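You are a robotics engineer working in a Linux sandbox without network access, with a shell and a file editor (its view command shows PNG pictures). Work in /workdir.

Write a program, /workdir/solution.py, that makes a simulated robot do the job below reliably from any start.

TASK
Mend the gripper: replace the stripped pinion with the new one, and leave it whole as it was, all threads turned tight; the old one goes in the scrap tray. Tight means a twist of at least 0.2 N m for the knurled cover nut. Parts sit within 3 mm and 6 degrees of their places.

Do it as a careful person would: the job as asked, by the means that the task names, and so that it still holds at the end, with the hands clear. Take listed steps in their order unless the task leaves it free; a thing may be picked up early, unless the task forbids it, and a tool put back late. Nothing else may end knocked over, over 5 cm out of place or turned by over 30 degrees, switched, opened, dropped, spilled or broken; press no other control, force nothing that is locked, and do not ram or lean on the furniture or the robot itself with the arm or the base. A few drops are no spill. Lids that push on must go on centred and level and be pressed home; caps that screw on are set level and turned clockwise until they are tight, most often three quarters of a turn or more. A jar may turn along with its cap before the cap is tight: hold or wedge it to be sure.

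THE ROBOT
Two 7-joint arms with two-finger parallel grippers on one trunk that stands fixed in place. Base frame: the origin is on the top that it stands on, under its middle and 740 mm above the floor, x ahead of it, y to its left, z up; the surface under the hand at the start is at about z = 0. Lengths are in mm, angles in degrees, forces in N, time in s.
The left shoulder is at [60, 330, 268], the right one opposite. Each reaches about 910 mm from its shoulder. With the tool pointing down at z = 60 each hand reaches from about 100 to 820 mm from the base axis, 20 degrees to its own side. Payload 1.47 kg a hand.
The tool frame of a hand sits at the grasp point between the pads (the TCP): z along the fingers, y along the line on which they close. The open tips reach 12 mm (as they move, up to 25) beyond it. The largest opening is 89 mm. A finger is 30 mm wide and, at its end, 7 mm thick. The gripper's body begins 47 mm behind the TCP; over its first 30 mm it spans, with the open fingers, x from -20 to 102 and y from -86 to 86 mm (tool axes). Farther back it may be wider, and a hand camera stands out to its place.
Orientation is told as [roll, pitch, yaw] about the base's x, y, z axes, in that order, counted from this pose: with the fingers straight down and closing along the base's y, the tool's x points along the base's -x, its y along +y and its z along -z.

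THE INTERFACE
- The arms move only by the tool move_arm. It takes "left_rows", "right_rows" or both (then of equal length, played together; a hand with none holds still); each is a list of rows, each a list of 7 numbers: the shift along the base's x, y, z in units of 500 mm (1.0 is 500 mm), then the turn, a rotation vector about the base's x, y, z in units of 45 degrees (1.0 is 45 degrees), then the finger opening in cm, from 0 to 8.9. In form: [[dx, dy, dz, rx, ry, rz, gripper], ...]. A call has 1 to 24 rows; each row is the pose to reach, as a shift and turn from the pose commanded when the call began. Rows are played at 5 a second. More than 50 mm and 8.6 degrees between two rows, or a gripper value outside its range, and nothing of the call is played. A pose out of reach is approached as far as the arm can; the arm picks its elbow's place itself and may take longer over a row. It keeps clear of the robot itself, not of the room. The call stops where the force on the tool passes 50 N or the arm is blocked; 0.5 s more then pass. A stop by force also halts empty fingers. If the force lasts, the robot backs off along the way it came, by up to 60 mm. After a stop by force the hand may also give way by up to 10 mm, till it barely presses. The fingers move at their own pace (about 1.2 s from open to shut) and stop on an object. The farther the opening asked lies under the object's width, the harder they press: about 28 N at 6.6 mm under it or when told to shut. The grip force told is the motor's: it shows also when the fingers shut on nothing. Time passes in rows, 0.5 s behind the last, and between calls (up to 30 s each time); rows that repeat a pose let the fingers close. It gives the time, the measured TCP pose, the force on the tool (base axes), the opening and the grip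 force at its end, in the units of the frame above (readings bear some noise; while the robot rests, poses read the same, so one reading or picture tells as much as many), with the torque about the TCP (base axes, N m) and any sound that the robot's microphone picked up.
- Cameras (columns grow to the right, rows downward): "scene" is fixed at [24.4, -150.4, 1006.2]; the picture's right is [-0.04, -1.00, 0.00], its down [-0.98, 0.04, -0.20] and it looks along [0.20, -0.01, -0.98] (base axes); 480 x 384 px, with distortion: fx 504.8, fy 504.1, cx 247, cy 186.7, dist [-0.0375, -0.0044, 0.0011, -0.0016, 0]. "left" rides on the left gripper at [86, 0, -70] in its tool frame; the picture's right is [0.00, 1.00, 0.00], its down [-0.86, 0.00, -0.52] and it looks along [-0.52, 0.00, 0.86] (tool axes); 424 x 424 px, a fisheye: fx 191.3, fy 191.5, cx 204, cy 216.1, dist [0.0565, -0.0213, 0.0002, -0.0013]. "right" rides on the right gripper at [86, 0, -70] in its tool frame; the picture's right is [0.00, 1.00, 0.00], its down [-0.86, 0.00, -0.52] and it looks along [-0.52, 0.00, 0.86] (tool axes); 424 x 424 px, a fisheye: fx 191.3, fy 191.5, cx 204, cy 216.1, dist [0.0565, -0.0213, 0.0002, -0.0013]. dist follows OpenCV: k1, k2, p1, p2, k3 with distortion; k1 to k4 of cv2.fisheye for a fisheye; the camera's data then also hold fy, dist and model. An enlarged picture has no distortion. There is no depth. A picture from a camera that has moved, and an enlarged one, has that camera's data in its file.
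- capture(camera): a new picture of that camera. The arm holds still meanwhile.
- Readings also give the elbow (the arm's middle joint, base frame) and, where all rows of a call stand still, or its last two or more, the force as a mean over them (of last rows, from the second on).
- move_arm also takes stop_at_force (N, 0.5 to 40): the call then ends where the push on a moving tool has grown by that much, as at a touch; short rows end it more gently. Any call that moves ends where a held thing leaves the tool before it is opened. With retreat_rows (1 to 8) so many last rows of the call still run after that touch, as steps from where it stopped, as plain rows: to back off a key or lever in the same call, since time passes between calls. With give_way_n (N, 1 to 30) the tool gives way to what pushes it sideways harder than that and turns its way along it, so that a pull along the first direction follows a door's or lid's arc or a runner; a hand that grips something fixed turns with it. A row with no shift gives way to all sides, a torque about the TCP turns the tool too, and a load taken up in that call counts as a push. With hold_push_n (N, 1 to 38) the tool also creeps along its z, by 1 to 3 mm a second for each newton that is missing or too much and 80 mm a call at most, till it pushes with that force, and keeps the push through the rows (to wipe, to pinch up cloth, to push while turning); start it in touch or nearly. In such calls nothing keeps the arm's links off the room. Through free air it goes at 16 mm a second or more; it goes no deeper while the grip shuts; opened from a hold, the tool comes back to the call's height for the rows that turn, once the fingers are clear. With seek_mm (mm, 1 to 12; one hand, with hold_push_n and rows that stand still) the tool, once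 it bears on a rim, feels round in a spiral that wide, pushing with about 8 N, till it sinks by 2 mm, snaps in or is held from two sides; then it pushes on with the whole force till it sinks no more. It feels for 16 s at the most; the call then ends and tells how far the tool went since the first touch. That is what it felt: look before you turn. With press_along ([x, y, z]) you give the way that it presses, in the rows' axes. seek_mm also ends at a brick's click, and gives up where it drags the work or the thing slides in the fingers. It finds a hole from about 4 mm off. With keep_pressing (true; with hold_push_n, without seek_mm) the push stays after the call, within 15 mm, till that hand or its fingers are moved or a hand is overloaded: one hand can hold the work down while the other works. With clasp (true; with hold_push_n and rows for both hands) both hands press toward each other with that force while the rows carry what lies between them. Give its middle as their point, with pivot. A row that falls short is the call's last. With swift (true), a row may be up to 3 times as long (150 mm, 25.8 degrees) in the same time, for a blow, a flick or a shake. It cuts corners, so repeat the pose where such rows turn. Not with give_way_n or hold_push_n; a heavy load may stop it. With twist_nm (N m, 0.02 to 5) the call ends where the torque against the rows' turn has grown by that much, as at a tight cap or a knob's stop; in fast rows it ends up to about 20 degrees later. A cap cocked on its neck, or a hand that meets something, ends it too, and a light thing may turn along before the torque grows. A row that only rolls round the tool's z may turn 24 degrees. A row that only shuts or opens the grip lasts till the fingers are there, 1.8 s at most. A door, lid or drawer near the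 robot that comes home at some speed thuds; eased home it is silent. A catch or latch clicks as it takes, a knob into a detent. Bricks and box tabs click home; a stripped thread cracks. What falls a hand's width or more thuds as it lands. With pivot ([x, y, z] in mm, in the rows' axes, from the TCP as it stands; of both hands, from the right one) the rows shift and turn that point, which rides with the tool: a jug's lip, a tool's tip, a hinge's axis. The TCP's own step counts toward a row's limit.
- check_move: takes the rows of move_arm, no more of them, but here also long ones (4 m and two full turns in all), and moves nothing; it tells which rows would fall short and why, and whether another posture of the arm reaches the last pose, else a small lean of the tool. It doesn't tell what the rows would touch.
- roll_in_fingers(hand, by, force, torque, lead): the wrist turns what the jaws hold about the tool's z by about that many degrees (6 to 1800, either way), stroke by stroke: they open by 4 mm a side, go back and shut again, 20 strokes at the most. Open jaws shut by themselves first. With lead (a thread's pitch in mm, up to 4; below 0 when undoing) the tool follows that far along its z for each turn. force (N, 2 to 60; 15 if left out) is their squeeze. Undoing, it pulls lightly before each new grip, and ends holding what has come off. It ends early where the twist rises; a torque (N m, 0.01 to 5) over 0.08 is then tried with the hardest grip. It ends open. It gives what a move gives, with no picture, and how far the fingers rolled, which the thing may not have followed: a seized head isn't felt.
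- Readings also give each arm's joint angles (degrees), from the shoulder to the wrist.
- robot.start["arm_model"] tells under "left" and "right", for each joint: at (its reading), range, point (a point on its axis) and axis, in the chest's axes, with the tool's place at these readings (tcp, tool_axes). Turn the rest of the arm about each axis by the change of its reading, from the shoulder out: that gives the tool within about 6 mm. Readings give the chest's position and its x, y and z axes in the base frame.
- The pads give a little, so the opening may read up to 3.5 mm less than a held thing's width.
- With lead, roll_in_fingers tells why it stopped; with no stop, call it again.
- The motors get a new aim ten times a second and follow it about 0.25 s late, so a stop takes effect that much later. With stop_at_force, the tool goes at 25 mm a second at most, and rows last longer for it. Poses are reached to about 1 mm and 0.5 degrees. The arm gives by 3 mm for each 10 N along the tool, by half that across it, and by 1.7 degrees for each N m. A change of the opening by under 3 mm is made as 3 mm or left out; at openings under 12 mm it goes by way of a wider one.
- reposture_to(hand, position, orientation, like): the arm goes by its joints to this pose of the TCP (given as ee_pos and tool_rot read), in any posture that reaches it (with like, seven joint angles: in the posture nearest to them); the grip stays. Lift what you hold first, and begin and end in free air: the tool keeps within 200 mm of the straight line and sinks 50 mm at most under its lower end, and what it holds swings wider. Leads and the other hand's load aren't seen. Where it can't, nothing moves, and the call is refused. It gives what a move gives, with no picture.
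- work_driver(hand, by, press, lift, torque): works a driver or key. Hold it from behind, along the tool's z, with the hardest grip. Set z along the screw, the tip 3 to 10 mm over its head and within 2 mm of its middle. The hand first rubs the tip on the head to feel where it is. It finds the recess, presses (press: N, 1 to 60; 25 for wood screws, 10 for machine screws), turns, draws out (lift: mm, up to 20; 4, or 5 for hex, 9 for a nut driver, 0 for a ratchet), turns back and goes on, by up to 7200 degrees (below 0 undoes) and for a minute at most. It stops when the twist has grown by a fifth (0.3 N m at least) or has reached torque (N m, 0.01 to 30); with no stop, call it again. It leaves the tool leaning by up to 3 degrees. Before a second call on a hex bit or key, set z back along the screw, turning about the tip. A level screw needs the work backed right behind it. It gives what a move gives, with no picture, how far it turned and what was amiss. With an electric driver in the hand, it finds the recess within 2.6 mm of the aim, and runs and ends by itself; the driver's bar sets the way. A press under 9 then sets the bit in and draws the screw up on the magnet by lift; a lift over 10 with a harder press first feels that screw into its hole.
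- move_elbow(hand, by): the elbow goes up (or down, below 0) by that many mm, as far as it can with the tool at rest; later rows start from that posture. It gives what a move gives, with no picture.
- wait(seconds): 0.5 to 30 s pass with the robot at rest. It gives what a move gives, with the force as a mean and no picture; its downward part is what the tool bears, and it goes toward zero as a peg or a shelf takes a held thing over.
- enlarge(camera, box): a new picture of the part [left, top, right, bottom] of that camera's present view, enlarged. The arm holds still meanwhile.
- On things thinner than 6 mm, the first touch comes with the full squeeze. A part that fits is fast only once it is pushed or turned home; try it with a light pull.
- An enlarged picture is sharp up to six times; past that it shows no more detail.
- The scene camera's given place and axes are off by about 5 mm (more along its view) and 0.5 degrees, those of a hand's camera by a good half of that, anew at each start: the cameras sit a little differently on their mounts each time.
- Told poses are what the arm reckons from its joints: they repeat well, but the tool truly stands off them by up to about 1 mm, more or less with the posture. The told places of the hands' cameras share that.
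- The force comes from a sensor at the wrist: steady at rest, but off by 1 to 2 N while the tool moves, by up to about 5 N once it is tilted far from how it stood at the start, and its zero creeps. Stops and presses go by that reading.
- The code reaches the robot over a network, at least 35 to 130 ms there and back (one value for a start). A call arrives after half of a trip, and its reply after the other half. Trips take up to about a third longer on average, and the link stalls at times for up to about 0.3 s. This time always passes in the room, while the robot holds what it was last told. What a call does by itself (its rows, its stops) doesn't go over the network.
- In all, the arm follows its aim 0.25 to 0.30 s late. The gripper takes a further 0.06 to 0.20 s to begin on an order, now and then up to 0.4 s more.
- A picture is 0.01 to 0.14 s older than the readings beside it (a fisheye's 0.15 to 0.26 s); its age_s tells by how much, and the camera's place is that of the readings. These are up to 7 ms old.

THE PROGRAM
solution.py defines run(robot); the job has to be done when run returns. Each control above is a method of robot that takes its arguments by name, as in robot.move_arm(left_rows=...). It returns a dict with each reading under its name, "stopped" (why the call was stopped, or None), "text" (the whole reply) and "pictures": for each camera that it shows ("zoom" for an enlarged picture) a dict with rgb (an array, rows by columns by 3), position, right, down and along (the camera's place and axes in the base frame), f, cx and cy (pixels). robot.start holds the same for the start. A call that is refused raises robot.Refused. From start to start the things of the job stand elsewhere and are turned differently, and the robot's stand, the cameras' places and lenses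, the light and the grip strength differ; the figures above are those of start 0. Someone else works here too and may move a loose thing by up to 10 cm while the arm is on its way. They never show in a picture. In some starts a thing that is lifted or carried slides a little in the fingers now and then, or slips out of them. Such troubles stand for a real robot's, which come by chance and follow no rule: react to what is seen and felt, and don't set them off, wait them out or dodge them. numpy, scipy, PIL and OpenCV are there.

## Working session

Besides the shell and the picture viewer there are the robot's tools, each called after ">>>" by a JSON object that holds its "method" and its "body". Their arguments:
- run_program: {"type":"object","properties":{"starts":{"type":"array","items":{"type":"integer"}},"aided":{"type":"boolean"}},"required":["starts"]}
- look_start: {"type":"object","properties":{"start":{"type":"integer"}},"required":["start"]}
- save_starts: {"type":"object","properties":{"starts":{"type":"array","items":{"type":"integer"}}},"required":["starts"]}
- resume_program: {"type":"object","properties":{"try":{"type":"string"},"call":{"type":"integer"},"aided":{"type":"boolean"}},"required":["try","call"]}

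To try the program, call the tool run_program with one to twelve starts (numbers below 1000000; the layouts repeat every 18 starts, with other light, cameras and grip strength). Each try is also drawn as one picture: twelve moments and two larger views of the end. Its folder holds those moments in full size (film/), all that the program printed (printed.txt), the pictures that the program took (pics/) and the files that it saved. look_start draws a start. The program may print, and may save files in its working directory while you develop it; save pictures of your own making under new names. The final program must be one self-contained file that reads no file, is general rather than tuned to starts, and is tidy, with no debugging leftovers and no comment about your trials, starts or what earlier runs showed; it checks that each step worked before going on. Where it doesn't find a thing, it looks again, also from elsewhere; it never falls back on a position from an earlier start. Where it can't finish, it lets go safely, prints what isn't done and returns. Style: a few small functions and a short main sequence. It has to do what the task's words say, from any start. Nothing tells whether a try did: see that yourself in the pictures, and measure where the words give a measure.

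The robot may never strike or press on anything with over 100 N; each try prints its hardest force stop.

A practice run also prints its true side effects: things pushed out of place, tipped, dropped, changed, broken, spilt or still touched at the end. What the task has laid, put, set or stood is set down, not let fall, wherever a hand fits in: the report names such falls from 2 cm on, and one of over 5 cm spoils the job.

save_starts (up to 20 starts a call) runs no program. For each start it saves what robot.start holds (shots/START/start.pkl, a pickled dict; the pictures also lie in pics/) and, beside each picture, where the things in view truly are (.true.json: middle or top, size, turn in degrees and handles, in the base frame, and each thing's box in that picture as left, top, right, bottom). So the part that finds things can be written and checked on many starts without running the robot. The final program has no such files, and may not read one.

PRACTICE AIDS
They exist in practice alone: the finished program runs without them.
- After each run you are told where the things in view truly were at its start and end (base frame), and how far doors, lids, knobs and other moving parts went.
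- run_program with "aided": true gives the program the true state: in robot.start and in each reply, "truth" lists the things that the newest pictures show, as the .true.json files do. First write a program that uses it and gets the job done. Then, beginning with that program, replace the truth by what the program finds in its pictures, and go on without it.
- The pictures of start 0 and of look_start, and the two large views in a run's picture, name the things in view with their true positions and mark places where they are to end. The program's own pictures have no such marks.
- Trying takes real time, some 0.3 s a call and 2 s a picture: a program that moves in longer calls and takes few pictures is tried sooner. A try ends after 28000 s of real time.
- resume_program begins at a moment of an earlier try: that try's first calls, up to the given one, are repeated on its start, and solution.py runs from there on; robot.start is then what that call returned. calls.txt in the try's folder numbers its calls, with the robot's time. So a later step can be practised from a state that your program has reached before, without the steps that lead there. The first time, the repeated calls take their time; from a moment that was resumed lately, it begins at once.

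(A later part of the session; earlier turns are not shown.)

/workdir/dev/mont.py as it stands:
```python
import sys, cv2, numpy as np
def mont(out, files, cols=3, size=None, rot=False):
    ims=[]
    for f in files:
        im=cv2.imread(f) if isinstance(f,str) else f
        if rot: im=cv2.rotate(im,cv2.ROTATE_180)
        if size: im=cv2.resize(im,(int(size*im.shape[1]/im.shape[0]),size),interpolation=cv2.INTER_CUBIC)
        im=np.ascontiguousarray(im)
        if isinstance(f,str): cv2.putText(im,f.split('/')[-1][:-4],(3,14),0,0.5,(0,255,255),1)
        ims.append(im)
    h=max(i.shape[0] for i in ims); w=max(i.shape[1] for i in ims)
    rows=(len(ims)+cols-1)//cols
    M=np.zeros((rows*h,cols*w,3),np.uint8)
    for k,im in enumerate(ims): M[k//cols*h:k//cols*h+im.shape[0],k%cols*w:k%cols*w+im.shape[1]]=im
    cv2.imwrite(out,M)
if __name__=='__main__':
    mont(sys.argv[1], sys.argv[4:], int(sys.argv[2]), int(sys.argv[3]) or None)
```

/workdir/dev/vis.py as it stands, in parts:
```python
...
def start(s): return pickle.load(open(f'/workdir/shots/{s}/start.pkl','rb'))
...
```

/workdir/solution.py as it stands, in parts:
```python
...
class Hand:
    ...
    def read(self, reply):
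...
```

```bash
cd /workdir; head -60 runs/011_start9/log.txt | cut -c1-240; cat runs/011_start9/printed.txt | head -60 | cut -c1-300; cat dev/v.py; nproc; free -g
```

```text
==== STEP survey
  [l play 2 ] t=1.0 [360.7 151.6 399.9   0. ] r=[0.0, 0.0] w=88.7 F=[-0.1, -0.1, 0.2] T=[0.03, -0.03, 0.01] j3=-17.7 j7=-141.6
  [r play 2 ] t=2.0 [ 357.7 -157.9  399.6  360.1] r=[0.0, -0.1] w=88.7 F=[0.0, 0.1, -0.3] T=[-0.01, 0.0, 0.0] j3=-22.6 j7=-139.2
  [l play 9 ] t=10.1 [344.4 -29.9 380.5   0.1] r=[0.1, 0.0] w=88.7 F=[-0.1, 0.2, 0.2] T=[-0.03, 0.0, 0.0] j3=-8.5 j7=-127.9
  [l play 12 ] t=16.0 [258.2 -33.1 239.8   8.5] r=[-0.1, -0.2] w=60.1 F=[0.2, 0.0, 0.1] T=[0.02, 0.03, 0.0] j3=-0.8 j7=-109.8
  [l play 17 ] t=21.3 [257.7 -33.8 199.6  83.9] r=[-0.1, 0.0] w=60.1 F=[0.0, 0.2, 0.3] T=[-0.02, 0.01, -0.01] j3=5.9 j7=-35.4
  [l play 17 ] t=26.5 [258.5 -33.2 230.1 158.7] r=[0.1, -0.1] w=60.1 F=[-0.1, 0.0, 0.3] T=[0.0, -0.01, -0.01] j3=8.0 j7=38.6
  [l play 17 ] t=31.8 [257.6 -33.7 199.9 233.8] r=[0.0, 0.1] w=60.1 F=[-0.1, 0.0, 0.0] T=[-0.01, -0.01, 0.0] j3=15.2 j7=113.2
FIT fit001 closed gearbox guess [258.  -33.5 101. ] 89.39 -> [258.34 -31.62  96.6 ] 89.82 score 0.73
FIT fit002 closed gearbox guess [258.  -33.5 101. ] 89.39 -> [257.59 -27.02  96.78] 89.9 score 0.7
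FIT fit003 closed gearbox guess [258.  -33.5 101. ] 89.39 -> [252.64 -26.94  96.44] 89.88 score 0.74
FIT fit004 closed gearbox guess [258.  -33.5 101. ] 89.39 -> [251.76 -31.11  96.51] 89.87 score 0.68
CAL [ 1.97 -0.27 -5.41  0.03  0.02 -0.02] [255.01 -29.93 101.  ] 89.93 tray [287.98 149.64  14.  ] leaflet [529.87  -0.71 119.14]
NOTICED new pinion None [ 276.01 -151.93   26.  ]
==== STEP take_off_nuts
  [l play 9 ] t=40.7 [207.6 -29.8 199.8 179.6] r=[-0.2, 0.1] w=36.0 F=[0.1, -0.1, -0.1] T=[0.03, 0.02, 0.0] j3=10.4 j7=65.1
FIT fit005 nut guess [208.01 -29.88 101.  ] 89.93 -> [208.2  -30.25 101.  ] 89.93 score 0.7
  [l play 9 ] t=44.5 [209.  -30.5 165.5 179.7] r=[0.2, -0.2] w=36.0 F=[0.0, 0.1, 0.2] T=[-0.02, -0.01, 0.0] j3=10.7 j7=64.9
FIT fit006 nut guess [208.2  -30.25 101.  ] 89.93 -> [208.   -29.91 101.  ] 89.93 score 0.69
  [l play 1 ] t=46.6 [207.5 -30.1 145.2 180.2] r=[-0.2, 0.0] w=36.0 F=[-0.1, 0.0, 0.2] T=[0.0, -0.01, -0.01] j3=11.4 j7=66.3
  [l play 8 {'stop_at_force': 6}] t=48.8 [208.3 -29.6 115.8 180. ] r=[0.1, 0.1] w=36.0 F=[-0.1, 0.0, 0.2] T=[0.0, -0.01, 0.01] j3=11.8 j7=66.4
  [l play 10 ] t=51.5 [208.1 -30.  116.  -42.6] r=[0.0, 0.1] w=36.0 F=[0.0, 0.2, 0.1] T=[-0.02, 0.0, 0.0] j3=4.3 j7=-155.5
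  [l play 1 ] t=52.3 [208.1 -30.  116.  -42.6] r=[0.0, 0.1] w=36.0 F=[0.0, 0.1, 0.0] T=[-0.01, 0.0, 0.0] j3=4.3 j7=-155.5
  [l shut] t=53.6 [208.  -30.2 114.9 -42.7] r=[0.0, 0.1] w=26.0 F=[-1.3, -2.2, 0.1] T=[0.01, -0.02, 0.0] j3=4.3 j7=-155.5
  [l play 14 ] t=57.0 [207.7 -30.1 115.6 267.7] r=[0.0, -0.1] w=26.0 F=[-1.2, -2.4, 0.0] T=[-0.02, 0.03, -0.02] j3=17.7 j7=153.4
  [l play 14 ] t=61.8 [208.1 -29.  115.1 -42.7] r=[0.0, 0.2] w=36.0 F=[0.2, 0.1, -0.2] T=[-0.03, 0.04, 0.02] j3=6.5 j7=-155.8
  [l play 1 ] t=62.6 [208.1 -30.8 116.7 -42.5] r=[0.1, -0.4] w=36.0 F=[0.1, 0.4, -0.2] T=[-0.06, 0.03, 0.0] j3=6.7 j7=-155.2
  [l shut] t=63.9 [208.2 -30.5 116.6 -42.5] r=[0.1, -0.4] w=25.7 F=[0.1, 0.3, 0.2] T=[-0.02, -0.02, -0.01] j3=6.7 j7=-155.2
  [l play 14 ] t=67.3 [207.7 -30.2 117.3 267.6] r=[0.2, -0.2] w=25.7 F=[-0.4, 1.1, 2.6] T=[0.03, 0.04, 0.01] j3=27.9 j7=152.2
  [l play 14 ] t=72.2 [208.  -30.2 116.6 -43.1] r=[0.1, -0.1] w=35.6 F=[-0.1, 0.2, 0.0] T=[-0.03, -0.01, 0.0] j3=13.2 j7=-156.7
  [l play 1 ] t=73.0 [208.  -30.4 116.9 -42.8] r=[0.1, -0.2] w=35.6 F=[-0.1, 0.2, 0.0] T=[-0.02, -0.01, -0.01] j3=13.3 j7=-156.4
  [l shut] t=75.1 [208.2 -30.2 116.9 -42.8] r=[0.1, -0.2] w=25.7 F=[0.1, 0.2, -0.1] T=[-0.03, 0.0, -0.01] j3=13.3 j7=-156.3
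  [l play 14 ] t=78.5 [207.9 -30.3 117.7 267.3] r=[0.3, -0.3] w=25.7 F=[0.2, -0.5, 0.1] T=[-0.02, 0.02, -0.02] j3=25.9 j7=152.1
  [l play 14 ] t=83.2 [208.1 -30.  117.4 -42.9] r=[0.1, -0.2] w=35.6 F=[-0.1, 0.1, -0.1] T=[-0.04, -0.01, 0.0] j3=11.9 j7=-156.2
  [l play 1 ] t=84.0 [208.3 -30.  118.1 -42.7] r=[0.0, 0.2] w=35.6 F=[0.0, 0.2, -0.1] T=[-0.03, 0.0, -0.01] j3=11.8 j7=-156.4
  [l shut] t=85.5 [208.1 -30.1 118.  -42.7] r=[0.0, 0.2] w=26.0 F=[-0.2, 0.1, 0.1] T=[-0.03, 0.01, -0.01] j3=11.8 j7=-156.4
  [l play 14 ] t=89.0 [208.  -30.2 118.7 267.6] r=[0.1, 0.2] w=26.0 F=[-0.9, 1.6, 2.7] T=[0.0, 0.04, -0.03] j3=25.7 j7=152.6
  [l play 14 ] t=93.7 [207.7 -30.2 118.2 -42.6] r=[-0.1, 0.2] w=35.6 F=[-0.1, 0.2, 0.1] T=[-0.03, 0.0, -0.02] j3=11.2 j7=-156.4
  [l play 1 ] t=94.5 [208.3 -29.3 118.6 -42.4] r=[-0.1, 0.2] w=35.6 F=[-0.2, 0.0, -0.2] T=[-0.01, -0.03, -0.01] j3=11.2 j7=-156.3
  [l shut] t=96.6 [207.4 -29.6 118.4 -42.4] r=[-0.1, -0.3] w=26.0 F=[-0.2, 0.0, 0.2] T=[-0.04, 0.02, -0.01] j3=11.3 j7=-155.9
  [l play 14 ] t=100.0 [207.8 -29.7 119.2 267.6] r=[0.2, 0.0] w=26.0 F=[-1.0, 1.4, 2.6] T=[-0.02, 0.07, -0.03] j3=26.7 j7=152.3
  [l play 14 ] t=104.7 [207.9 -29.6 118.7 -42.7] r=[0.0, 0.0] w=35.6 F=[0.0, 0.0, 0.0] T=[0.0, 0.0, -0.01] j3=11.4 j7=-156.4
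  [l play 1 ] t=105.5 [207.7 -30.3 119.3 -42.6] r=[0.0, 0.0] w=35.6 F=[0.0, 0.0, 0.1] T=[-0.01, 0.0, 0.01] j3=11.5 j7=-156.2
  [l shut] t=107.4 [207.9 -29.9 119.5 -42.7] r=[-0.1, 0.0] w=25.7 F=[-0.4, -0.3, 0.3] T=[0.01, 0.01, 0.0] j3=11.5 j7=-156.4
  [l play 14 ] t=110.8 [207.8 -29.9 120.4 267.6] r=[0.0, 0.0] w=25.7 F=[-0.6, 1.3, 2.7] T=[-0.01, 0.02, -0.03] j3=26.9 j7=152.0
  [l play 14 ] t=115.3 [207.9 -30.  119.5 -42.5] r=[-0.1, -0.1] w=35.6 F=[0.0, 0.0, -0.1] T=[0.01, 0.0, 0.0] j3=11.5 j7=-156.3
  [l play 1 ] t=116.1 [208.  -30.1 120.6 -42.3] r=[-0.1, -0.1] w=35.6 F=[0.0, 0.1, -0.2] T=[-0.02, 0.01, 0.0] j3=11.5 j7=-156.1
  [l shut] t=118.2 [207.9 -30.3 120.6 -42.3] r=[0.3, 0.0] w=25.7 F=[-0.1, 0.2, -0.2] T=[-0.02, 0.0, -0.03] j3=11.7 j7=-155.5
  [l play 14 ] t=121.6 [208.5 -30.  121.6 267.3] r=[-0.1, -0.2] w=25.7 F=[-1.2, 0.0, 2.9] T=[-0.04, 0.01, 0.0] j3=27.9 j7=151.2
  [l play 1 ] t=122.4 [207.9 -30.1 123.2 267.4] r=[0.2, 0.3] w=25.7 F=[-0.9, -1.1, -0.5] T=[-0.03, 0.02, -0.01] j3=28.1 j7=152.0
  [l play 4 {'stop_at_force': 12}] t=123.8 [208.2 -29.4 137.  267.4] r=[-0.1, -0.1] w=25.7 F=[-0.1, 0.1, -0.5] T=[-0.02, -0.01, -0.01] j3=27.6 j7=150.4
  [l play 24 ] t=129.4 [ 124.8 -141.4  200.1  118.3] r=[0.1, -0.1] w=25.7 F=[0.0, 0.4, -0.4] T=[-0.05, 0.0, 0.0] j3=27.8 j7=21.6
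  [l play 2 ] t=130.4 [ 114.7 -150.2  199.6  105. ] r=[0.0, 0.0] w=25.7 F=[0.1, 0.1, -0.1] T=[-0.01, 0.02, 0.0] j3=29.0 j7=10.5
  [l play 4 ] t=133.1 [ 115.5 -150.    45.8  105.1] r=[0.0, 0.0] w=25.7 F=[0.1, 0.1, -0.2] T=[-0.04, 0.0, -0.01] j3=23.2 j7=18.3
  [l play 17 {'stop_at_force': 3}] t=136.3 [ 115.2 -149.8   29.9  105.1] r=[0.0, 0.0] w=25.7 F=[-0.2, 0.0, 0.4] T=[-0.04, -0.03, 0.01] j3=22.2 j7=19.5 stopped in row 13 (left hand): the force on the tool changed by as much as was asked; the
  [l play 2 ] t=139.7 [ 115.7 -149.4   79.8  104.8] r=[0.0, 0.1] w=36.0 F=[0.1, 0.0, -0.1] T=[0.0, 0.02, 0.0] j3=25.3 j7=15.8
FIT fit007 nut guess [ 115.08 -149.63   15.  ] 105.1 -> [ 115.14 -149.76   15.  ] 105.1 score 0.67
  [l play 19 ] t=145.5 [301.4 -29.8 200.3 180.1] r=[0.2, 0.1] w=36.0 F=[-0.2, 0.1, -0.1] T=[-0.02, -0.04, -0.01] j3=14.9 j7=54.8
FIT fit008 nut guess [302.01 -29.99 101.  ] 89.93 -> [301.57 -30.16 101.  ] 89.93 score 0.71
  [l play 9 ] t=149.3 [302.2 -30.6 165.4 179.9] r=[-0.1, -0.3] w=36.0 F=[0.2, 0.4, 0.1] T=[-0.06, 0.03, 0.01] j3=15.3 j7=55.2
import pickle, sys, time, json
exec(open('/workdir/dev/src/a_head.py').read()); exec(open('/workdir/dev/src/b_see.py').read())
from mont import mont
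def dev_fit(*a): pass
def dev_log(*a): pass
def dev_note(*a): pass
np.set_printoptions(precision=2, suppress=True, linewidth=200)
def load(f): return pickle.load(open(f,'rb'))
def drawn(pic, outline, pose, text=''):
    im = pic['rgb'][:,:,::-1].copy()
    for p in project(pic, pose(outline[:,0])):
        if np.isfinite(p).all() and abs(p).max()<2000: cv2.circle(im, tuple((p*16).astype(int)), 14, (0,0,255), -1, cv2.LINE_AA, 4)
    cv2.putText(im, text, (3,14), 0, 0.5, (0,255,255), 1)
    return im
def txt(p): return f"{p.place} yaw {p.yaw:.1f} tilt {p.tilt:.1f}"
2
               total        used        free      shared  buff/cache   available
Mem:               3           0           3           0           0           3
Swap:              0           0           0
```

```bash
cd /workdir; head -50 runs/011_start9/calls.txt | cut -c1-160; cat shots/9/pics/000_left.true.json 2>/dev/null | head -c 2500; ls shots/9 shots/9/pics
```

```text
1 1.0 s move_arm
2 2.0 s move_arm
3 7.6 s reposture_to
4 7.7 s check_move
5 10.1 s move_arm
6 11.2 s wait
7 11.3 s capture
8 12.9 s move_arm
9 13.0 s check_move
10 16.0 s move_arm
11 17.1 s wait
12 17.1 s enlarge
13 17.2 s check_move
14 21.3 s move_arm
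15 22.3 s wait
16 22.4 s enlarge
17 22.5 s check_move
18 26.5 s move_arm
19 27.6 s wait
20 27.7 s enlarge
21 27.8 s check_move
22 31.8 s move_arm
23 32.9 s wait
24 33.0 s enlarge
25 38.1 s move_arm
26 38.3 s check_move
27 40.7 s move_arm
28 41.8 s wait
29 41.9 s enlarge
30 42.1 s check_move
31 44.5 s move_arm
32 45.6 s wait
33 45.7 s enlarge
34 46.6 s move_arm
35 48.8 s move_arm
36 48.9 s check_move
37 51.5 s move_arm
38 52.3 s move_arm
39 52.4 s check_move
40 53.6 s move_arm
41 57.0 s move_arm
42 58.3 s move_arm
43 58.3 s check_move
44 61.8 s move_arm
45 62.6 s move_arm
46 62.7 s check_move
47 63.9 s move_arm
48 67.3 s move_arm
49 68.7 s move_arm
50 68.8 s check_move
{"time_s": 0.0, "things": [{"name": "gripper jaw", "centre": [248.0, -2.0, 105.0], "size": [88.0, 38.0, 70.0], "yaw": -90.0, "tilt": 0, "foot_top_z": [70.0, 140.0], "box": [108, 88, 143, 116]}, {"name": "gripper jaw", "centre": [262.0, -58.0, 105.0], "size": [88.0, 38.0, 70.0], "yaw": 90.0, "tilt": 0, "foot_top_z": [70.0, 140.0], "box": [50, 102, 95, 135]}, {"name": "new pinion", "centre": [275.0, -145.0, 13.0], "size": [36.0, 36.0, 26.0], "yaw": 44.0, "tilt": 0, "foot_top_z": [0.0, 26.0]}, {"name": "gear cover", "centre": [255.0, -30.0, 91.0], "size": [48.0, 116.0, 20.0], "yaw": -90.0, "tilt": 0, "foot_top_z": [81.0, 101.0], "box": [73, 73, 127, 146]}, {"name": "knurled cover nut", "centre": [208.0, -30.0, 93.0], "size": [26.0, 26.0, 15.0], "yaw": -90.0, "tilt": 0, "foot_top_z": [86.0, 101.0], "box": [85, 74, 106, 94]}, {"name": "knurled cover nut", "centre": [302.0, -30.0, 93.0], "size": [26.0, 26.0, 15.0], "yaw": -90.0, "tilt": 0, "foot_top_z": [86.0, 101.0], "box": [92, 127, 109, 145]}, {"name": "stripped pinion", "centre": [255.0, -30.0, 83.0], "size": [36.0, 36.0, 26.0], "yaw": -90.0, "tilt": 0, "foot_top_z":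 [70.0, 96.0], "box": [92, 105, 101, 116]}, {"name": "scrap", "top": [283.0, 156.0, 4.0], "size": [116.0, 86.0], "yaw": -72.0}, {"name": "leaflet", "centre": [518.0, 5.0, 133.0], "size": [420.0, 193.0, 265.0], "yaw": -85.0, "tilt": 0, "foot_top_z": [0.0, 265.0], "box": [32, 172, 248, 327]}, {"name": "scrap tray", "centre": [283.0, 156.0, 14.0], "size": [130.0, 100.0, 28.0], "yaw": -72.0, "tilt": 0, "foot_top_z": [0.0, 28.0], "box": [165, 85, 243, 149]}]}shots/9:
pics
start.pkl

shots/9/pics:
000_left.json
000_left.png
000_left.true.json
000_right.json
000_right.png
000_right.true.json
000_scene.json
000_scene.png
000_scene.true.json
```

```bash
mkdir -p /workdir/dev/exp; cd /workdir; cat > dev/exp/twist.py <<'EOF'
import numpy as np
def run(robot):
    st = dict(w=3.6)
    def show(tag, d):
        extra = [l[:260] for l in d['text'].split('\n') if l and not l.startswith(('t:', 'left_', 'right_', 'chest')) and 'allow a turn' not in l]
        print(tag, 't', d['t'], d['left_ee_pos'], 'yaw', d['left_tool_rot'][2], 'w', d['left_width'], 'g', d['left_grasp_force'], 'F', d['left_contact_force'], 'T', d['left_wrist_torque'], *extra)
        return d
    def grip(w):
        st['w'] = w
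        return robot.move_arm(left_rows=[[0, 0, 0, 0, 0, 0, w]])
    def roll(angle, pace, **kw):
        n = int(np.ceil(abs(angle) / pace))
        return show(f'roll {angle} pace {pace} {kw}', robot.move_arm(left_rows=[[0, 0, 0, 0, 0, angle * (k + 1) / n / 45, st['w']] for k in range(n)], **kw))
    def truth():
        d = robot.enlarge(camera='left', box=[150, 150, 260, 260])
        tr = d['truth']
        things = tr if isinstance(tr, list) else [t for v in tr.values() for t in (v['things'] if isinstance(v, dict) else v)]
        print('   TRUTH', [{k: v for k, v in t.items() if k not in ('box', 'size', 'name')} for t in things if 'nut' in t['name'] and t['centre'][0] < 250][:1])
    def regrip(w=1.8):
        grip(3.6); show('open', robot.wait(seconds=0.5)); show('shut', grip(w))
    truth()
    for nm in (0.1, 0.2, 0.3, 0.4):
        regrip(); roll(12, 1, twist_nm=nm); truth()
    for nm, pace in ((0.2, 3), (0.3, 3), (0.4, 3), (0.5, 3), (0.7, 3)):
        regrip(); roll(-20 if nm > 0.2 else -60, pace, twist_nm=nm); truth()
    grip(3.6)
    show('RIF', robot.roll_in_fingers(hand='left', by=-40, torque=0.3, lead=1.0)); truth()
    show('RIF', robot.roll_in_fingers(hand='left', by=-40, torque=0.5, lead=1.0, force=30)); truth()
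    for nm in (0.2, 0.3, 0.4, 0.5, 0.7):
        regrip(); roll(12, 1, twist_nm=nm); truth()
    grip(3.6)
    show('RIF', robot.roll_in_fingers(hand='left', by=-120, torque=0.3, lead=1.0)); truth()
EOF
cp dev/exp/twist.py solution.py
```

```text
(no output)
```

>>> {"method": "resume_program", "body": {"try": "011_start9", "call": 35, "aided": true}}

```text
start 9: the program ran to its end; ended at 179 s after 79 calls; force stops 0; side effects: none; picture: runs/012_start9/film.png
truly, at the start (base frame, mm): gripper jaw middle [248.0, -2.0, 105.0], turned -90.0 degrees; gripper jaw middle [262.0, -58.0, 105.0], turned 90.0 degrees; new pinion middle [275.0, -145.0, 13.0], turned 44.0 degrees; gear cover middle [255.0, -30.0, 91.0], turned -90.0 degrees; knurled cover nut middle [208.0, -30.0, 93.0], turned -90.0 degrees; knurled cover nut middle [302.0, -30.0, 93.0], turned -90.0 degrees; stripped pinion middle [255.0, -30.0, 83.0], turned -90.0 degrees; scrap top [283.0, 156.0, 4.0], turned -72.0 degrees; leaflet middle [518.0, 5.0, 133.0], turned -85.0 degrees; scrap tray middle [283.0, 156.0, 14.0], turned -72.0 degrees
truly, at the end (base frame, mm): gripper jaw middle [248.0, -2.0, 105.0], turned -90.0 degrees; gripper jaw middle [262.0, -58.0, 105.0], turned 90.0 degrees; new pinion middle [275.0, -145.0, 13.0], turned 44.0 degrees; gear cover middle [255.0, -30.0, 91.0], turned -90.0 degrees; knurled cover nut middle [208.0, -30.0, 94.0], turned 154.0 degrees; knurled cover nut middle [302.0, -30.0, 93.0], turned -90.0 degrees; stripped pinion middle [255.0, -30.0, 83.0], turned -90.0 degrees; scrap top [283.0, 156.0, 4.0], turned -72.0 degrees; scrap tray middle [283.0, 156.0, 14.0], turned -72.0 degrees; leaflet middle [518.0, 5.0,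 133.0], turned -85.0 degrees
 -0.01, 0.0] fingers rolled: -40.0 strokes: 1
   TRUTH [{'centre': [208.0, -30.0, 93.0], 'yaw': -27.0, 'tilt': 0, 'foot_top_z': [86.0, 101.0]}]
open t 129.1 [208.3, -29.2, 115.4] yaw 167.8 w 35.6 g 0.2 F [0.1, 0.1, 0.0] T [-0.01, 0.01, 0.0]
shut t 131.1 [208.2, -30.2, 115.7] yaw 167.8 w 25.7 g 21.7 F [0.3, -0.6, 0.2] T [-0.01, -0.01, 0.0]
roll 12 pace 1 {'twist_nm': 0.2} t 134.1 [208.2, -30.1, 115.7] yaw 179.8 w 25.7 g 21.5 F [0.3, -0.1, 0.2] T [-0.05, 0.02, -0.01]
   TRUTH [{'centre': [208.0, -30.0, 93.0], 'yaw': -14.0, 'tilt': 0, 'foot_top_z': [86.0, 101.0]}]
open t 136.5 [208.2, -30.1, 115.7] yaw 179.8 w 35.6 g 0.1 F [0.1, 0.3, 0.0] T [-0.03, 0.01, 0.0]
shut t 138.4 [208.2, -30.1, 115.7] yaw 179.9 w 25.7 g 21.6 F [0.3, 0.2, 0.0] T [0.0, 0.0, -0.02]
roll 12 pace 1 {'twist_nm': 0.3} t 141.5 [208.1, -30.1, 115.7] yaw -168.3 w 25.7 g 21.6 F [-0.1, 0.2, 0.2] T [-0.03, 0.0, -0.03]
   TRUTH [{'centre': [208.0, -30.0, 93.0], 'yaw': -3.0, 'tilt': 0, 'foot_top_z': [86.0, 101.0]}]
open t 143.9 [208.1, -30.0, 115.6] yaw -168.3 w 35.6 g 0.1 F [-0.1, 0.2, 0.1] T [-0.03, -0.01, -0.01]
shut t 145.1 [208.2, -30.1, 115.7] yaw -168.2 w 25.7 g 21.8 F [0.1, -0.2, 0.0] T [0.01, 0.02, 0.01]
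roll 12 pace 1 {'twist_nm': 0.4} t 148.1 [208.1, -30.0, 115.7] yaw -156.0 w 25.7 g 21.5 F [0.1, 0.3, 0.1] T [-0.06, 0.0, -0.03]
   TRUTH [{'centre': [208.0, -30.0, 93.0], 'yaw': 10.0, 'tilt': 0, 'foot_top_z': [86.0, 101.0]}]
open t 150.5 [208.1, -30.0, 115.7] yaw -156.0 w 35.6 g 0.1 F [0.0, 0.4, -0.1] T [-0.07, 0.0, 0.0]
shut t 152.3 [208.1, -30.0, 115.7] yaw -156.0 w 25.7 g 21.9 F [0.1, 0.5, -0.1] T [-0.05, -0.01, -0.02]
roll 12 pace 1 {'twist_nm': 0.5} t 155.3 [208.1, -30.0, 115.7] yaw -144.2 w 25.7 g 21.9 F [-0.1, 0.3, 0.1] T [-0.05, 0.01, -0.02]
   TRUTH [{'centre': [208.0, -30.0, 93.0], 'yaw': 21.0, 'tilt': 0, 'foot_top_z': [86.0, 101.0]}]
open t 157.7 [208.1, -30.0, 115.7] yaw -144.2 w 35.6 g 0.1 F [0.0, 0.3, -0.2] T [-0.05, 0.01, -0.01]
shut t 159.4 [208.1, -30.0, 115.7] yaw -144.1 w 25.7 g 21.4 F [-0.1, 0.6, 0.6] T [-0.06, 0.01, -0.02]
roll 12 pace 1 {'twist_nm': 0.7} t 162.4 [208.1, -29.9, 115.7] yaw -132.2 w 25.7 g 22.1 F [0.1, 0.2, 0.1] T [-0.01, 0.01, -0.02]
   TRUTH [{'centre': [208.0, -30.0, 93.0], 'yaw': 33.0, 'tilt': 0, 'foot_top_z': [86.0, 101.0]}]
RIF t 179.3 [207.8, -30.1, 115.2] yaw -132.1 w 38.4 g 0.1 F [0.0, 0.3, 0.0] T [-0.04, 0.0, 0.0] fingers rolled: -120.0 strokes: 2
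   TRUTH [{'centre': [208.0, -30.0, 94.0], 'yaw': 154.0, 'tilt': 0, 'foot_top_z': [86.0, 101.0]}]
```

```bash
cd /workdir; cat runs/012_start9/printed.txt | cut -c1-330 | head -52
```

```text
   TRUTH [{'centre': [208.0, -30.0, 93.0], 'yaw': -90.0, 'tilt': 0, 'foot_top_z': [86.0, 101.0]}]
open t 50.8 [208.1, -29.5, 115.7] yaw 179.9 w 36.0 g 0.0 F [-0.1, 0.2, 0.2] T [-0.02, -0.02, 0.01]
shut t 52.0 [208.1, -30.0, 115.8] yaw 179.9 w 26.0 g 24.5 F [0.0, -0.4, 0.3] T [0.01, -0.01, 0.01]
roll 12 pace 1 {'twist_nm': 0.1} t 56.6 [208.1, -30.0, 115.8] yaw -168.2 w 26.0 g 24.7 F [0.4, 0.0, 0.1] T [0.01, 0.05, -0.04]
   TRUTH [{'centre': [208.0, -30.0, 93.0], 'yaw': -78.0, 'tilt': 0, 'foot_top_z': [86.0, 101.0]}]
open t 59.0 [208.1, -29.9, 115.7] yaw -168.2 w 36.0 g 0.1 F [0.3, 0.2, 0.1] T [-0.02, 0.06, -0.01]
shut t 60.5 [208.1, -30.0, 115.7] yaw -168.2 w 26.0 g 24.3 F [0.2, 0.1, 0.3] T [-0.02, 0.05, 0.0]
roll 12 pace 1 {'twist_nm': 0.2} t 63.5 [208.0, -29.9, 115.8] yaw -156.3 w 26.0 g 24.5 F [-0.1, 0.1, 0.2] T [-0.03, 0.01, -0.02]
   TRUTH [{'centre': [208.0, -30.0, 93.0], 'yaw': -66.0, 'tilt': 0, 'foot_top_z': [86.0, 101.0]}]
open t 66.0 [208.0, -29.9, 115.7] yaw -156.1 w 36.0 g 0.2 F [0.1, 0.1, 0.1] T [-0.01, 0.01, 0.0]
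shut t 68.0 [208.0, -30.0, 115.7] yaw -156.1 w 26.0 g 22.5 F [0.2, 0.1, 0.3] T [-0.02, 0.02, 0.0]
roll 12 pace 1 {'twist_nm': 0.3} t 71.0 [208.0, -29.9, 115.8] yaw -144.1 w 26.0 g 21.6 F [0.1, 0.1, 0.0] T [-0.01, 0.01, -0.02]
   TRUTH [{'centre': [208.0, -30.0, 93.0], 'yaw': -54.0, 'tilt': 0, 'foot_top_z': [86.0, 101.0]}]
open t 73.4 [208.0, -29.9, 115.7] yaw -144.1 w 36.0 g 0.0 F [0.1, 0.1, -0.1] T [-0.01, 0.02, -0.01]
shut t 74.8 [208.0, -29.9, 115.7] yaw -144.1 w 26.0 g 24.4 F [0.0, 0.2, -0.2] T [-0.03, 0.0, 0.0]
roll 12 pace 1 {'twist_nm': 0.4} t 77.9 [208.0, -29.9, 115.7] yaw -132.2 w 26.0 g 23.7 F [-0.1, 0.0, 0.2] T [0.0, -0.01, -0.01]
   TRUTH [{'centre': [208.0, -30.0, 93.0], 'yaw': -42.0, 'tilt': 0, 'foot_top_z': [86.0, 101.0]}]
open t 80.3 [208.0, -29.9, 115.7] yaw -132.2 w 36.0 g 0.1 F [-0.1, 0.0, 0.2] T [0.0, -0.01, 0.01]
shut t 82.3 [208.0, -29.9, 115.7] yaw -132.2 w 26.0 g 24.7 F [0.1, 0.0, 0.2] T [0.01, 0.02, 0.0]
roll -60 pace 3 {'twist_nm': 0.2} t 87.7 [208.2, -30.0, 115.5] yaw 168.0 w 26.0 g 24.2 F [0.0, 0.2, 0.2] T [-0.01, -0.03, 0.06]
   TRUTH [{'centre': [208.0, -30.0, 93.0], 'yaw': -98.0, 'tilt': 0, 'foot_top_z': [86.0, 101.0]}]
open t 90.1 [208.2, -30.0, 115.5] yaw 168.0 w 36.0 g 0.0 F [0.0, 0.1, -0.1] T [-0.02, -0.01, 0.0]
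shut t 92.0 [208.2, -30.0, 115.5] yaw 168.0 w 26.0 g 21.9 F [0.0, -0.1, 0.0] T [0.03, -0.01, 0.01]
roll -20 pace 3 {'twist_nm': 0.3} t 94.1 [208.4, -30.0, 115.2] yaw 148.2 w 26.0 g 20.9 F [-0.2, 0.2, 0.3] T [-0.03, -0.01, 0.14]
   TRUTH [{'centre': [208.0, -30.0, 93.0], 'yaw': -103.0, 'tilt': 0, 'foot_top_z': [86.0, 101.0]}]
open t 96.3 [208.4, -30.0, 115.2] yaw 148.2 w 35.6 g 0.0 F [-0.1, 0.2, 0.1] T [-0.03, 0.01, 0.0]
shut t 98.2 [208.4, -30.0, 115.7] yaw 148.2 w 26.0 g 21.6 F [0.0, 0.0, 0.2] T [0.0, -0.01, -0.03]
roll -20 pace 3 {'twist_nm': 0.4} t 100.2 [208.4, -30.0, 115.7] yaw 128.2 w 25.7 g 22.4 F [0.2, -2.9, -0.1] T [-0.12, 0.03, 0.16]
   TRUTH [{'centre': [208.0, -30.0, 93.0], 'yaw': -104.0, 'tilt': 0, 'foot_top_z': [86.0, 101.0]}]
open t 102.6 [208.4, -30.0, 115.6] yaw 128.1 w 36.0 g 0.0 F [-0.1, 0.0, 0.1] T [-0.02, -0.01, 0.0]
shut t 104.4 [208.4, -30.0, 115.6] yaw 128.2 w 25.7 g 21.4 F [-1.7, -2.1, 0.0] T [-0.04, -0.04, 0.02]
roll -20 pace 3 {'twist_nm': 0.5} t 106.4 [208.1, -29.7, 115.5] yaw 108.2 w 25.7 g 20.8 F [-0.1, 0.2, 0.2] T [-0.03, 0.01, 0.11]
   TRUTH [{'centre': [208.0, -30.0, 93.0], 'yaw': -104.0, 'tilt': 0, 'foot_top_z': [86.0, 101.0]}]
open t 108.8 [208.1, -29.7, 115.5] yaw 108.1 w 35.6 g 0.0 F [0.0, 0.1, 0.2] T [-0.01, 0.01, 0.0]
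shut t 110.8 [208.1, -29.7, 115.5] yaw 108.0 w 25.7 g 21.8 F [-0.2, -0.1, 0.2] T [0.01, -0.01, -0.05]
roll -20 pace 3 {'twist_nm': 0.7} t 112.8 [208.1, -29.5, 115.3] yaw 88.2 w 25.7 g 21.4 F [-0.3, 0.0, 0.0] T [-0.01, -0.02, 0.14]
   TRUTH [{'centre': [208.0, -30.0, 93.0], 'yaw': -105.0, 'tilt': 0, 'foot_top_z': [86.0, 101.0]}]
RIF t 120.3 [208.0, -29.7, 115.3] yaw 127.9 w 38.4 g 0.0 F [0.0, 0.2, -0.1] T [-0.04, 0.0, -0.01] fingers rolled: -40.0 strokes: 1
   TRUTH [{'centre': [208.0, -30.0, 93.0], 'yaw': -66.0, 'tilt': 0, 'foot_top_z': [86.0, 101.0]}]
RIF t 126.6 [208.4, -29.2, 115.4] yaw 167.8 w 38.4 g 0.0 F [0.0, 0.2, 0.0] T [-0.03, -0.01, 0.0] fingers rolled: -40.0 strokes: 1
   TRUTH [{'centre': [208.0, -30.0, 93.0], 'yaw': -27.0, 'tilt': 0, 'foot_top_z': [86.0, 101.0]}]
open t 129.1 [208.3, -29.2, 115.4] yaw 167.8 w 35.6 g 0.2 F [0.1, 0.1, 0.0] T [-0.01, 0.01, 0.0]
shut t 131.1 [208.2, -30.2, 115.7] yaw 167.8 w 25.7 g 21.7 F [0.3, -0.6, 0.2] T [-0.01, -0.01, 0.0]
roll 12 pace 1 {'twist_nm': 0.2} t 134.1 [208.2, -30.1, 115.7] yaw 179.8 w 25.7 g 21.5 F [0.3, -0.1, 0.2] T [-0.05, 0.02, -0.01]
   TRUTH [{'centre': [208.0, -30.0, 93.0], 'yaw': -14.0, 'tilt': 0, 'foot_top_z': [86.0, 101.0]}]
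open t 136.5 [208.2, -30.1, 115.7] yaw 179.8 w 35.6 g 0.1 F [0.1, 0.3, 0.0] T [-0.03, 0.01, 0.0]
shut t 138.4 [208.2, -30.1, 115.7] yaw 179.9 w 25.7 g 21.6 F [0.3, 0.2, 0.0] T [0.0, 0.0, -0.02]
roll 12 pace 1 {'twist_nm': 0.3} t 141.5 [208.1, -30.1, 115.7] yaw -168.3 w 25.7 g 21.6 F [-0.1, 0.2, 0.2] T [-0.03, 0.0, -0.03]
   TRUTH [{'centre': [208.0, -30.0, 93.0], 'yaw': -3.0, 'tilt': 0, 'foot_top_z': [86.0, 101.0]}]
open t 143.9 [208.1, -30.0, 115.6] yaw -168.3 w 35.6 g 0.1 F [-0.1, 0.2, 0.1] T [-0.03, -0.01, -0.01]
shut t 145.1 [208.2, -30.1, 115.7] yaw -168.2 w 25.7 g 21.8 F [0.1, -0.2, 0.0] T [0.01, 0.02, 0.01]
roll 12 pace 1 {'twist_nm': 0.4} t 148.1 [208.1, -30.0, 115.7] yaw -156.0 w 25.7 g 21.5 F [0.1, 0.3, 0.1] T [-0.06, 0.0, -0.03]
```

```bash
cd /workdir; python3 - <<'EOF'
s = open('dev/exp/twist.py').read()
head = s[:s.index("    truth()\n    for nm")]
body = '''    truth()
    def rif(**kw):
        d = show(f'RIF {kw}', robot.roll_in_fingers(hand='left', **kw)); print('   keys', [k for k in d if not k.startswith(('left_', 'right_', 'chest'))], d['stopped']); truth()
    rif(by=60, torque=0.22, lead=1.0)
    rif(by=60, torque=0.3, lead=1.0)
    rif(by=60, torque=0.3, lead=1.0, force=60)
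    regrip(0); roll(-20, 3, twist_nm=0.2); truth()
    regrip(0); roll(-20, 8, twist_nm=0.2); truth()
    regrip(0); roll(60, 5); truth()
    grip(3.6)
    rif(by=180, torque=0.3, lead=1.0)
    rif(by=60, torque=0.5, lead=1.0, force=60)
'''
open('dev/exp/twist2.py','w').write(head+body)
EOF
cp dev/exp/twist2.py solution.py
```

```text
(no output)
```

>>> {"method": "resume_program", "body": {"try": "011_start9", "call": 35, "aided": true}}

```text
start 9: the program ran to its end; ended at 128 s after 27 calls; force stops 0; side effects: none; picture: runs/013_start9/film.png
truly, at the start (base frame, mm): gripper jaw middle [248.0, -2.0, 105.0], turned -90.0 degrees; gripper jaw middle [262.0, -58.0, 105.0], turned 90.0 degrees; new pinion middle [275.0, -145.0, 13.0], turned 44.0 degrees; gear cover middle [255.0, -30.0, 91.0], turned -90.0 degrees; knurled cover nut middle [208.0, -30.0, 93.0], turned -90.0 degrees; knurled cover nut middle [302.0, -30.0, 93.0], turned -90.0 degrees; stripped pinion middle [255.0, -30.0, 83.0], turned -90.0 degrees; scrap top [283.0, 156.0, 4.0], turned -72.0 degrees; leaflet middle [518.0, 5.0, 133.0], turned -85.0 degrees; scrap tray middle [283.0, 156.0, 14.0], turned -72.0 degrees
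truly, at the end (base frame, mm): gripper jaw middle [248.0, -2.0, 105.0], turned -90.0 degrees; gripper jaw middle [262.0, -58.0, 105.0], turned 90.0 degrees; new pinion middle [275.0, -145.0, 13.0], turned 44.0 degrees; gear cover middle [255.0, -30.0, 91.0], turned -90.0 degrees; knurled cover nut middle [208.0, -30.0, 93.0], turned -111.0 degrees; knurled cover nut middle [302.0, -30.0, 93.0], turned -90.0 degrees; stripped pinion middle [255.0, -30.0, 83.0], turned -90.0 degrees; scrap top [283.0, 156.0, 4.0], turned -72.0 degrees; scrap tray middle [283.0, 156.0, 14.0], turned -72.0 degrees; leaflet middle [518.0, 5.0, 133.0], turned -85.0 degrees
: 60} t 80.8 [207.8, -30.0, 114.6] yaw 23.8 w 38.8 g 0.0 F [-0.1, 0.2, 0.0] T [-0.03, -0.02, -0.01] fingers rolled: 60.0 strokes: 1
   keys ['stopped', 'text', 't', 'fingers rolled', 'strokes', 'truth', 'pictures'] None
   TRUTH [{'centre': [208.0, -30.0, 93.0], 'yaw': -109.0, 'tilt': 0, 'foot_top_z': [86.0, 101.0]}]
open t 83.4 [207.8, -30.0, 115.6] yaw 23.8 w 36.0 g 0.0 F [-0.2, 0.1, -0.1] T [-0.02, -0.01, 0.0]
shut t 84.8 [207.8, -30.1, 115.6] yaw 23.8 w 26.0 g 28.0 F [-0.2, 0.4, 0.2] T [-0.1, 0.0, 0.02]
roll -20 pace 3 {'twist_nm': 0.2} t 87.2 [208.3, -29.9, 115.5] yaw 10.5 w 25.7 g 28.1 F [0.3, 0.2, 0.1] T [-0.03, 0.01, -0.12] stopped in row 6 (left hand): the torque grew by the amount asked; the commanded pose is now the measured one
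   TRUTH [{'centre': [208.0, -30.0, 93.0], 'yaw': -109.0, 'tilt': 0, 'foot_top_z': [86.0, 101.0]}]
open t 89.6 [208.2, -29.9, 115.5] yaw 10.7 w 35.6 g 0.0 F [0.0, 0.1, 0.0] T [-0.02, 0.01, 0.0]
shut t 91.1 [208.3, -29.9, 115.5] yaw 10.6 w 25.7 g 28.2 F [-0.1, 0.4, 0.0] T [-0.09, 0.02, 0.01]
roll -20 pace 8 {'twist_nm': 0.2} t 92.0 [208.2, -29.9, 115.4] yaw 9.1 w 25.7 g 28.1 F [-0.6, 0.1, 0.5] T [0.01, 0.0, -0.07] stopped in row 2 (left hand): the torque grew by the amount asked; the commanded pose is now the measured one
   TRUTH [{'centre': [208.0, -30.0, 93.0], 'yaw': -109.0, 'tilt': 0, 'foot_top_z': [86.0, 101.0]}]
open t 94.4 [208.2, -29.9, 115.4] yaw 9.2 w 35.6 g 0.0 F [-0.2, 0.2, -0.2] T [-0.02, -0.03, 0.0]
shut t 96.0 [208.2, -29.9, 115.4] yaw 9.2 w 25.7 g 27.8 F [0.0, 0.2, 0.0] T [-0.12, 0.03, 0.04]
roll 60 pace 5 {} t 99.0 [208.0, -30.0, 115.5] yaw 69.3 w 25.7 g 28.0 F [0.2, 0.1, 0.2] T [-0.02, 0.04, -0.03]
   TRUTH [{'centre': [208.0, -30.0, 93.0], 'yaw': -57.0, 'tilt': 0, 'foot_top_z': [86.0, 101.0]}]
RIF {'by': 180, 'torque': 0.3, 'lead': 1.0} t 119.4 [208.0, -29.9, 114.8] yaw 69.4 w 38.8 g 0.0 F [0.0, 0.3, -0.2] T [-0.03, 0.0, 0.01] fingers rolled: 180.0 strokes: 3
   keys ['stopped', 'text', 't', 'fingers rolled', 'strokes', 'truth', 'pictures'] None
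   TRUTH [{'centre': [208.0, -30.0, 93.0], 'yaw': -110.0, 'tilt': 0, 'foot_top_z': [86.0, 101.0]}]
RIF {'by': 60, 'torque': 0.5, 'lead': 1.0, 'force': 60} t 127.5 [208.7, -30.0, 114.4] yaw 9.2 w 39.7 g 0.0 F [0.0, 0.0, 0.2] T [-0.01, -0.01, 0.0] fingers rolled: 60.0 strokes: 1
   keys ['stopped', 'text', 't', 'fingers rolled', 'strokes', 'truth', 'pictures'] None
   TRUTH [{'centre': [208.0, -30.0, 93.0], 'yaw': -111.0, 'tilt': 0, 'foot_top_z': [86.0, 101.0]}]
```

```bash
cd /workdir; cat runs/013_start9/printed.txt | cut -c1-600
```

```text
   TRUTH [{'centre': [208.0, -30.0, 93.0], 'yaw': -90.0, 'tilt': 0, 'foot_top_z': [86.0, 101.0]}]
RIF {'by': 60, 'torque': 0.22, 'lead': 1.0} t 65.0 [208.0, -29.9, 115.1] yaw 143.7 w 39.7 g 0.1 F [0.2, 0.3, 0.1] T [-0.04, 0.03, -0.01] fingers rolled: 60.0 strokes: 2
   keys ['stopped', 'text', 't', 'fingers rolled', 'strokes', 'truth', 'pictures'] None
   TRUTH [{'centre': [208.0, -30.0, 93.0], 'yaw': -108.0, 'tilt': 0, 'foot_top_z': [86.0, 101.0]}]
RIF {'by': 60, 'torque': 0.3, 'lead': 1.0} t 72.8 [208.0, -29.9, 114.9] yaw 83.9 w 38.8 g 0.0 F [-0.1, 0.1, 0.0] T [-0.02, -0.01, -0.01] fingers rolled: 60.0 strokes: 1
   keys ['stopped', 'text', 't', 'fingers rolled', 'strokes', 'truth', 'pictures'] None
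   TRUTH [{'centre': [208.0, -30.0, 93.0], 'yaw': -108.0, 'tilt': 0, 'foot_top_z': [86.0, 101.0]}]
RIF {'by': 60, 'torque': 0.3, 'lead': 1.0, 'force': 60} t 80.8 [207.8, -30.0, 114.6] yaw 23.8 w 38.8 g 0.0 F [-0.1, 0.2, 0.0] T [-0.03, -0.02, -0.01] fingers rolled: 60.0 strokes: 1
   keys ['stopped', 'text', 't', 'fingers rolled', 'strokes', 'truth', 'pictures'] None
   TRUTH [{'centre': [208.0, -30.0, 93.0], 'yaw': -109.0, 'tilt': 0, 'foot_top_z': [86.0, 101.0]}]
open t 83.4 [207.8, -30.0, 115.6] yaw 23.8 w 36.0 g 0.0 F [-0.2, 0.1, -0.1] T [-0.02, -0.01, 0.0]
shut t 84.8 [207.8, -30.1, 115.6] yaw 23.8 w 26.0 g 28.0 F [-0.2, 0.4, 0.2] T [-0.1, 0.0, 0.02]
roll -20 pace 3 {'twist_nm': 0.2} t 87.2 [208.3, -29.9, 115.5] yaw 10.5 w 25.7 g 28.1 F [0.3, 0.2, 0.1] T [-0.03, 0.01, -0.12] stopped in row 6 (left hand): the torque grew by the amount asked; the commanded pose is now the measured one
   TRUTH [{'centre': [208.0, -30.0, 93.0], 'yaw': -109.0, 'tilt': 0, 'foot_top_z': [86.0, 101.0]}]
open t 89.6 [208.2, -29.9, 115.5] yaw 10.7 w 35.6 g 0.0 F [0.0, 0.1, 0.0] T [-0.02, 0.01, 0.0]
shut t 91.1 [208.3, -29.9, 115.5] yaw 10.6 w 25.7 g 28.2 F [-0.1, 0.4, 0.0] T [-0.09, 0.02, 0.01]
roll -20 pace 8 {'twist_nm': 0.2} t 92.0 [208.2, -29.9, 115.4] yaw 9.1 w 25.7 g 28.1 F [-0.6, 0.1, 0.5] T [0.01, 0.0, -0.07] stopped in row 2 (left hand): the torque grew by the amount asked; the commanded pose is now the measured one
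   TRUTH [{'centre': [208.0, -30.0, 93.0], 'yaw': -109.0, 'tilt': 0, 'foot_top_z': [86.0, 101.0]}]
open t 94.4 [208.2, -29.9, 115.4] yaw 9.2 w 35.6 g 0.0 F [-0.2, 0.2, -0.2] T [-0.02, -0.03, 0.0]
shut t 96.0 [208.2, -29.9, 115.4] yaw 9.2 w 25.7 g 27.8 F [0.0, 0.2, 0.0] T [-0.12, 0.03, 0.04]
roll 60 pace 5 {} t 99.0 [208.0, -30.0, 115.5] yaw 69.3 w 25.7 g 28.0 F [0.2, 0.1, 0.2] T [-0.02, 0.04, -0.03]
   TRUTH [{'centre': [208.0, -30.0, 93.0], 'yaw': -57.0, 'tilt': 0, 'foot_top_z': [86.0, 101.0]}]
RIF {'by': 180, 'torque': 0.3, 'lead': 1.0} t 119.4 [208.0, -29.9, 114.8] yaw 69.4 w 38.8 g 0.0 F [0.0, 0.3, -0.2] T [-0.03, 0.0, 0.01] fingers rolled: 180.0 strokes: 3
   keys ['stopped', 'text', 't', 'fingers rolled', 'strokes', 'truth', 'pictures'] None
   TRUTH [{'centre': [208.0, -30.0, 93.0], 'yaw': -110.0, 'tilt': 0, 'foot_top_z': [86.0, 101.0]}]
RIF {'by': 60, 'torque': 0.5, 'lead': 1.0, 'force': 60} t 127.5 [208.7, -30.0, 114.4] yaw 9.2 w 39.7 g 0.0 F [0.0, 0.0, 0.2] T [-0.01, -0.01, 0.0] fingers rolled: 60.0 strokes: 1
   keys ['stopped', 'text', 't', 'fingers rolled', 'strokes', 'truth', 'pictures'] None
   TRUTH [{'centre': [208.0, -30.0, 93.0], 'yaw': -111.0, 'tilt': 0, 'foot_top_z': [86.0, 101.0]}]
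```

```bash
cd /workdir; python3 - <<'EOF'
s = open('dev/exp/twist.py').read()
head = s[:s.index("    truth()\n    for nm")]
body = '''    truth()
    home = robot.start['left_tool_rot'][2]
    def fresh(off=0):
        grip(3.6); d = robot.wait(seconds=0.5)
        back = (home + off - d['left_tool_rot'][2] + 180) % 360 - 180
        n = int(abs(back) / 23) + 1
        robot.move_arm(left_rows=[[0, 0, 0, 0, 0, back * (k + 1) / n / 45, 3.6] for k in range(n)])
        show('shut', grip(0))
    fresh(); roll(20, 5); truth()
    for nm, pace, ang in ((0.07, 2, 46), (0.1, 2, 30), (0.13, 2, 30), (0.16, 2, 30), (0.2, 2, 40), (0.24, 4, 48), (0.24, 8, 48), (0.28, 8, 48), (0.28, 16, 96), (0.34, 16, 96), (0.34, 23.5, 141), (0.45, 23.5, 141)):
        fresh(); roll(-ang, pace, twist_nm=nm); truth()
    for nm in (0.1, 0.15, 0.2, 0.25, 0.3):
        fresh(-30); roll(6, 2, twist_nm=nm); truth()
'''
open('dev/exp/twist3.py','w').write(head+body)
EOF
cp dev/exp/twist3.py solution.py
```

```text
(no output)
```

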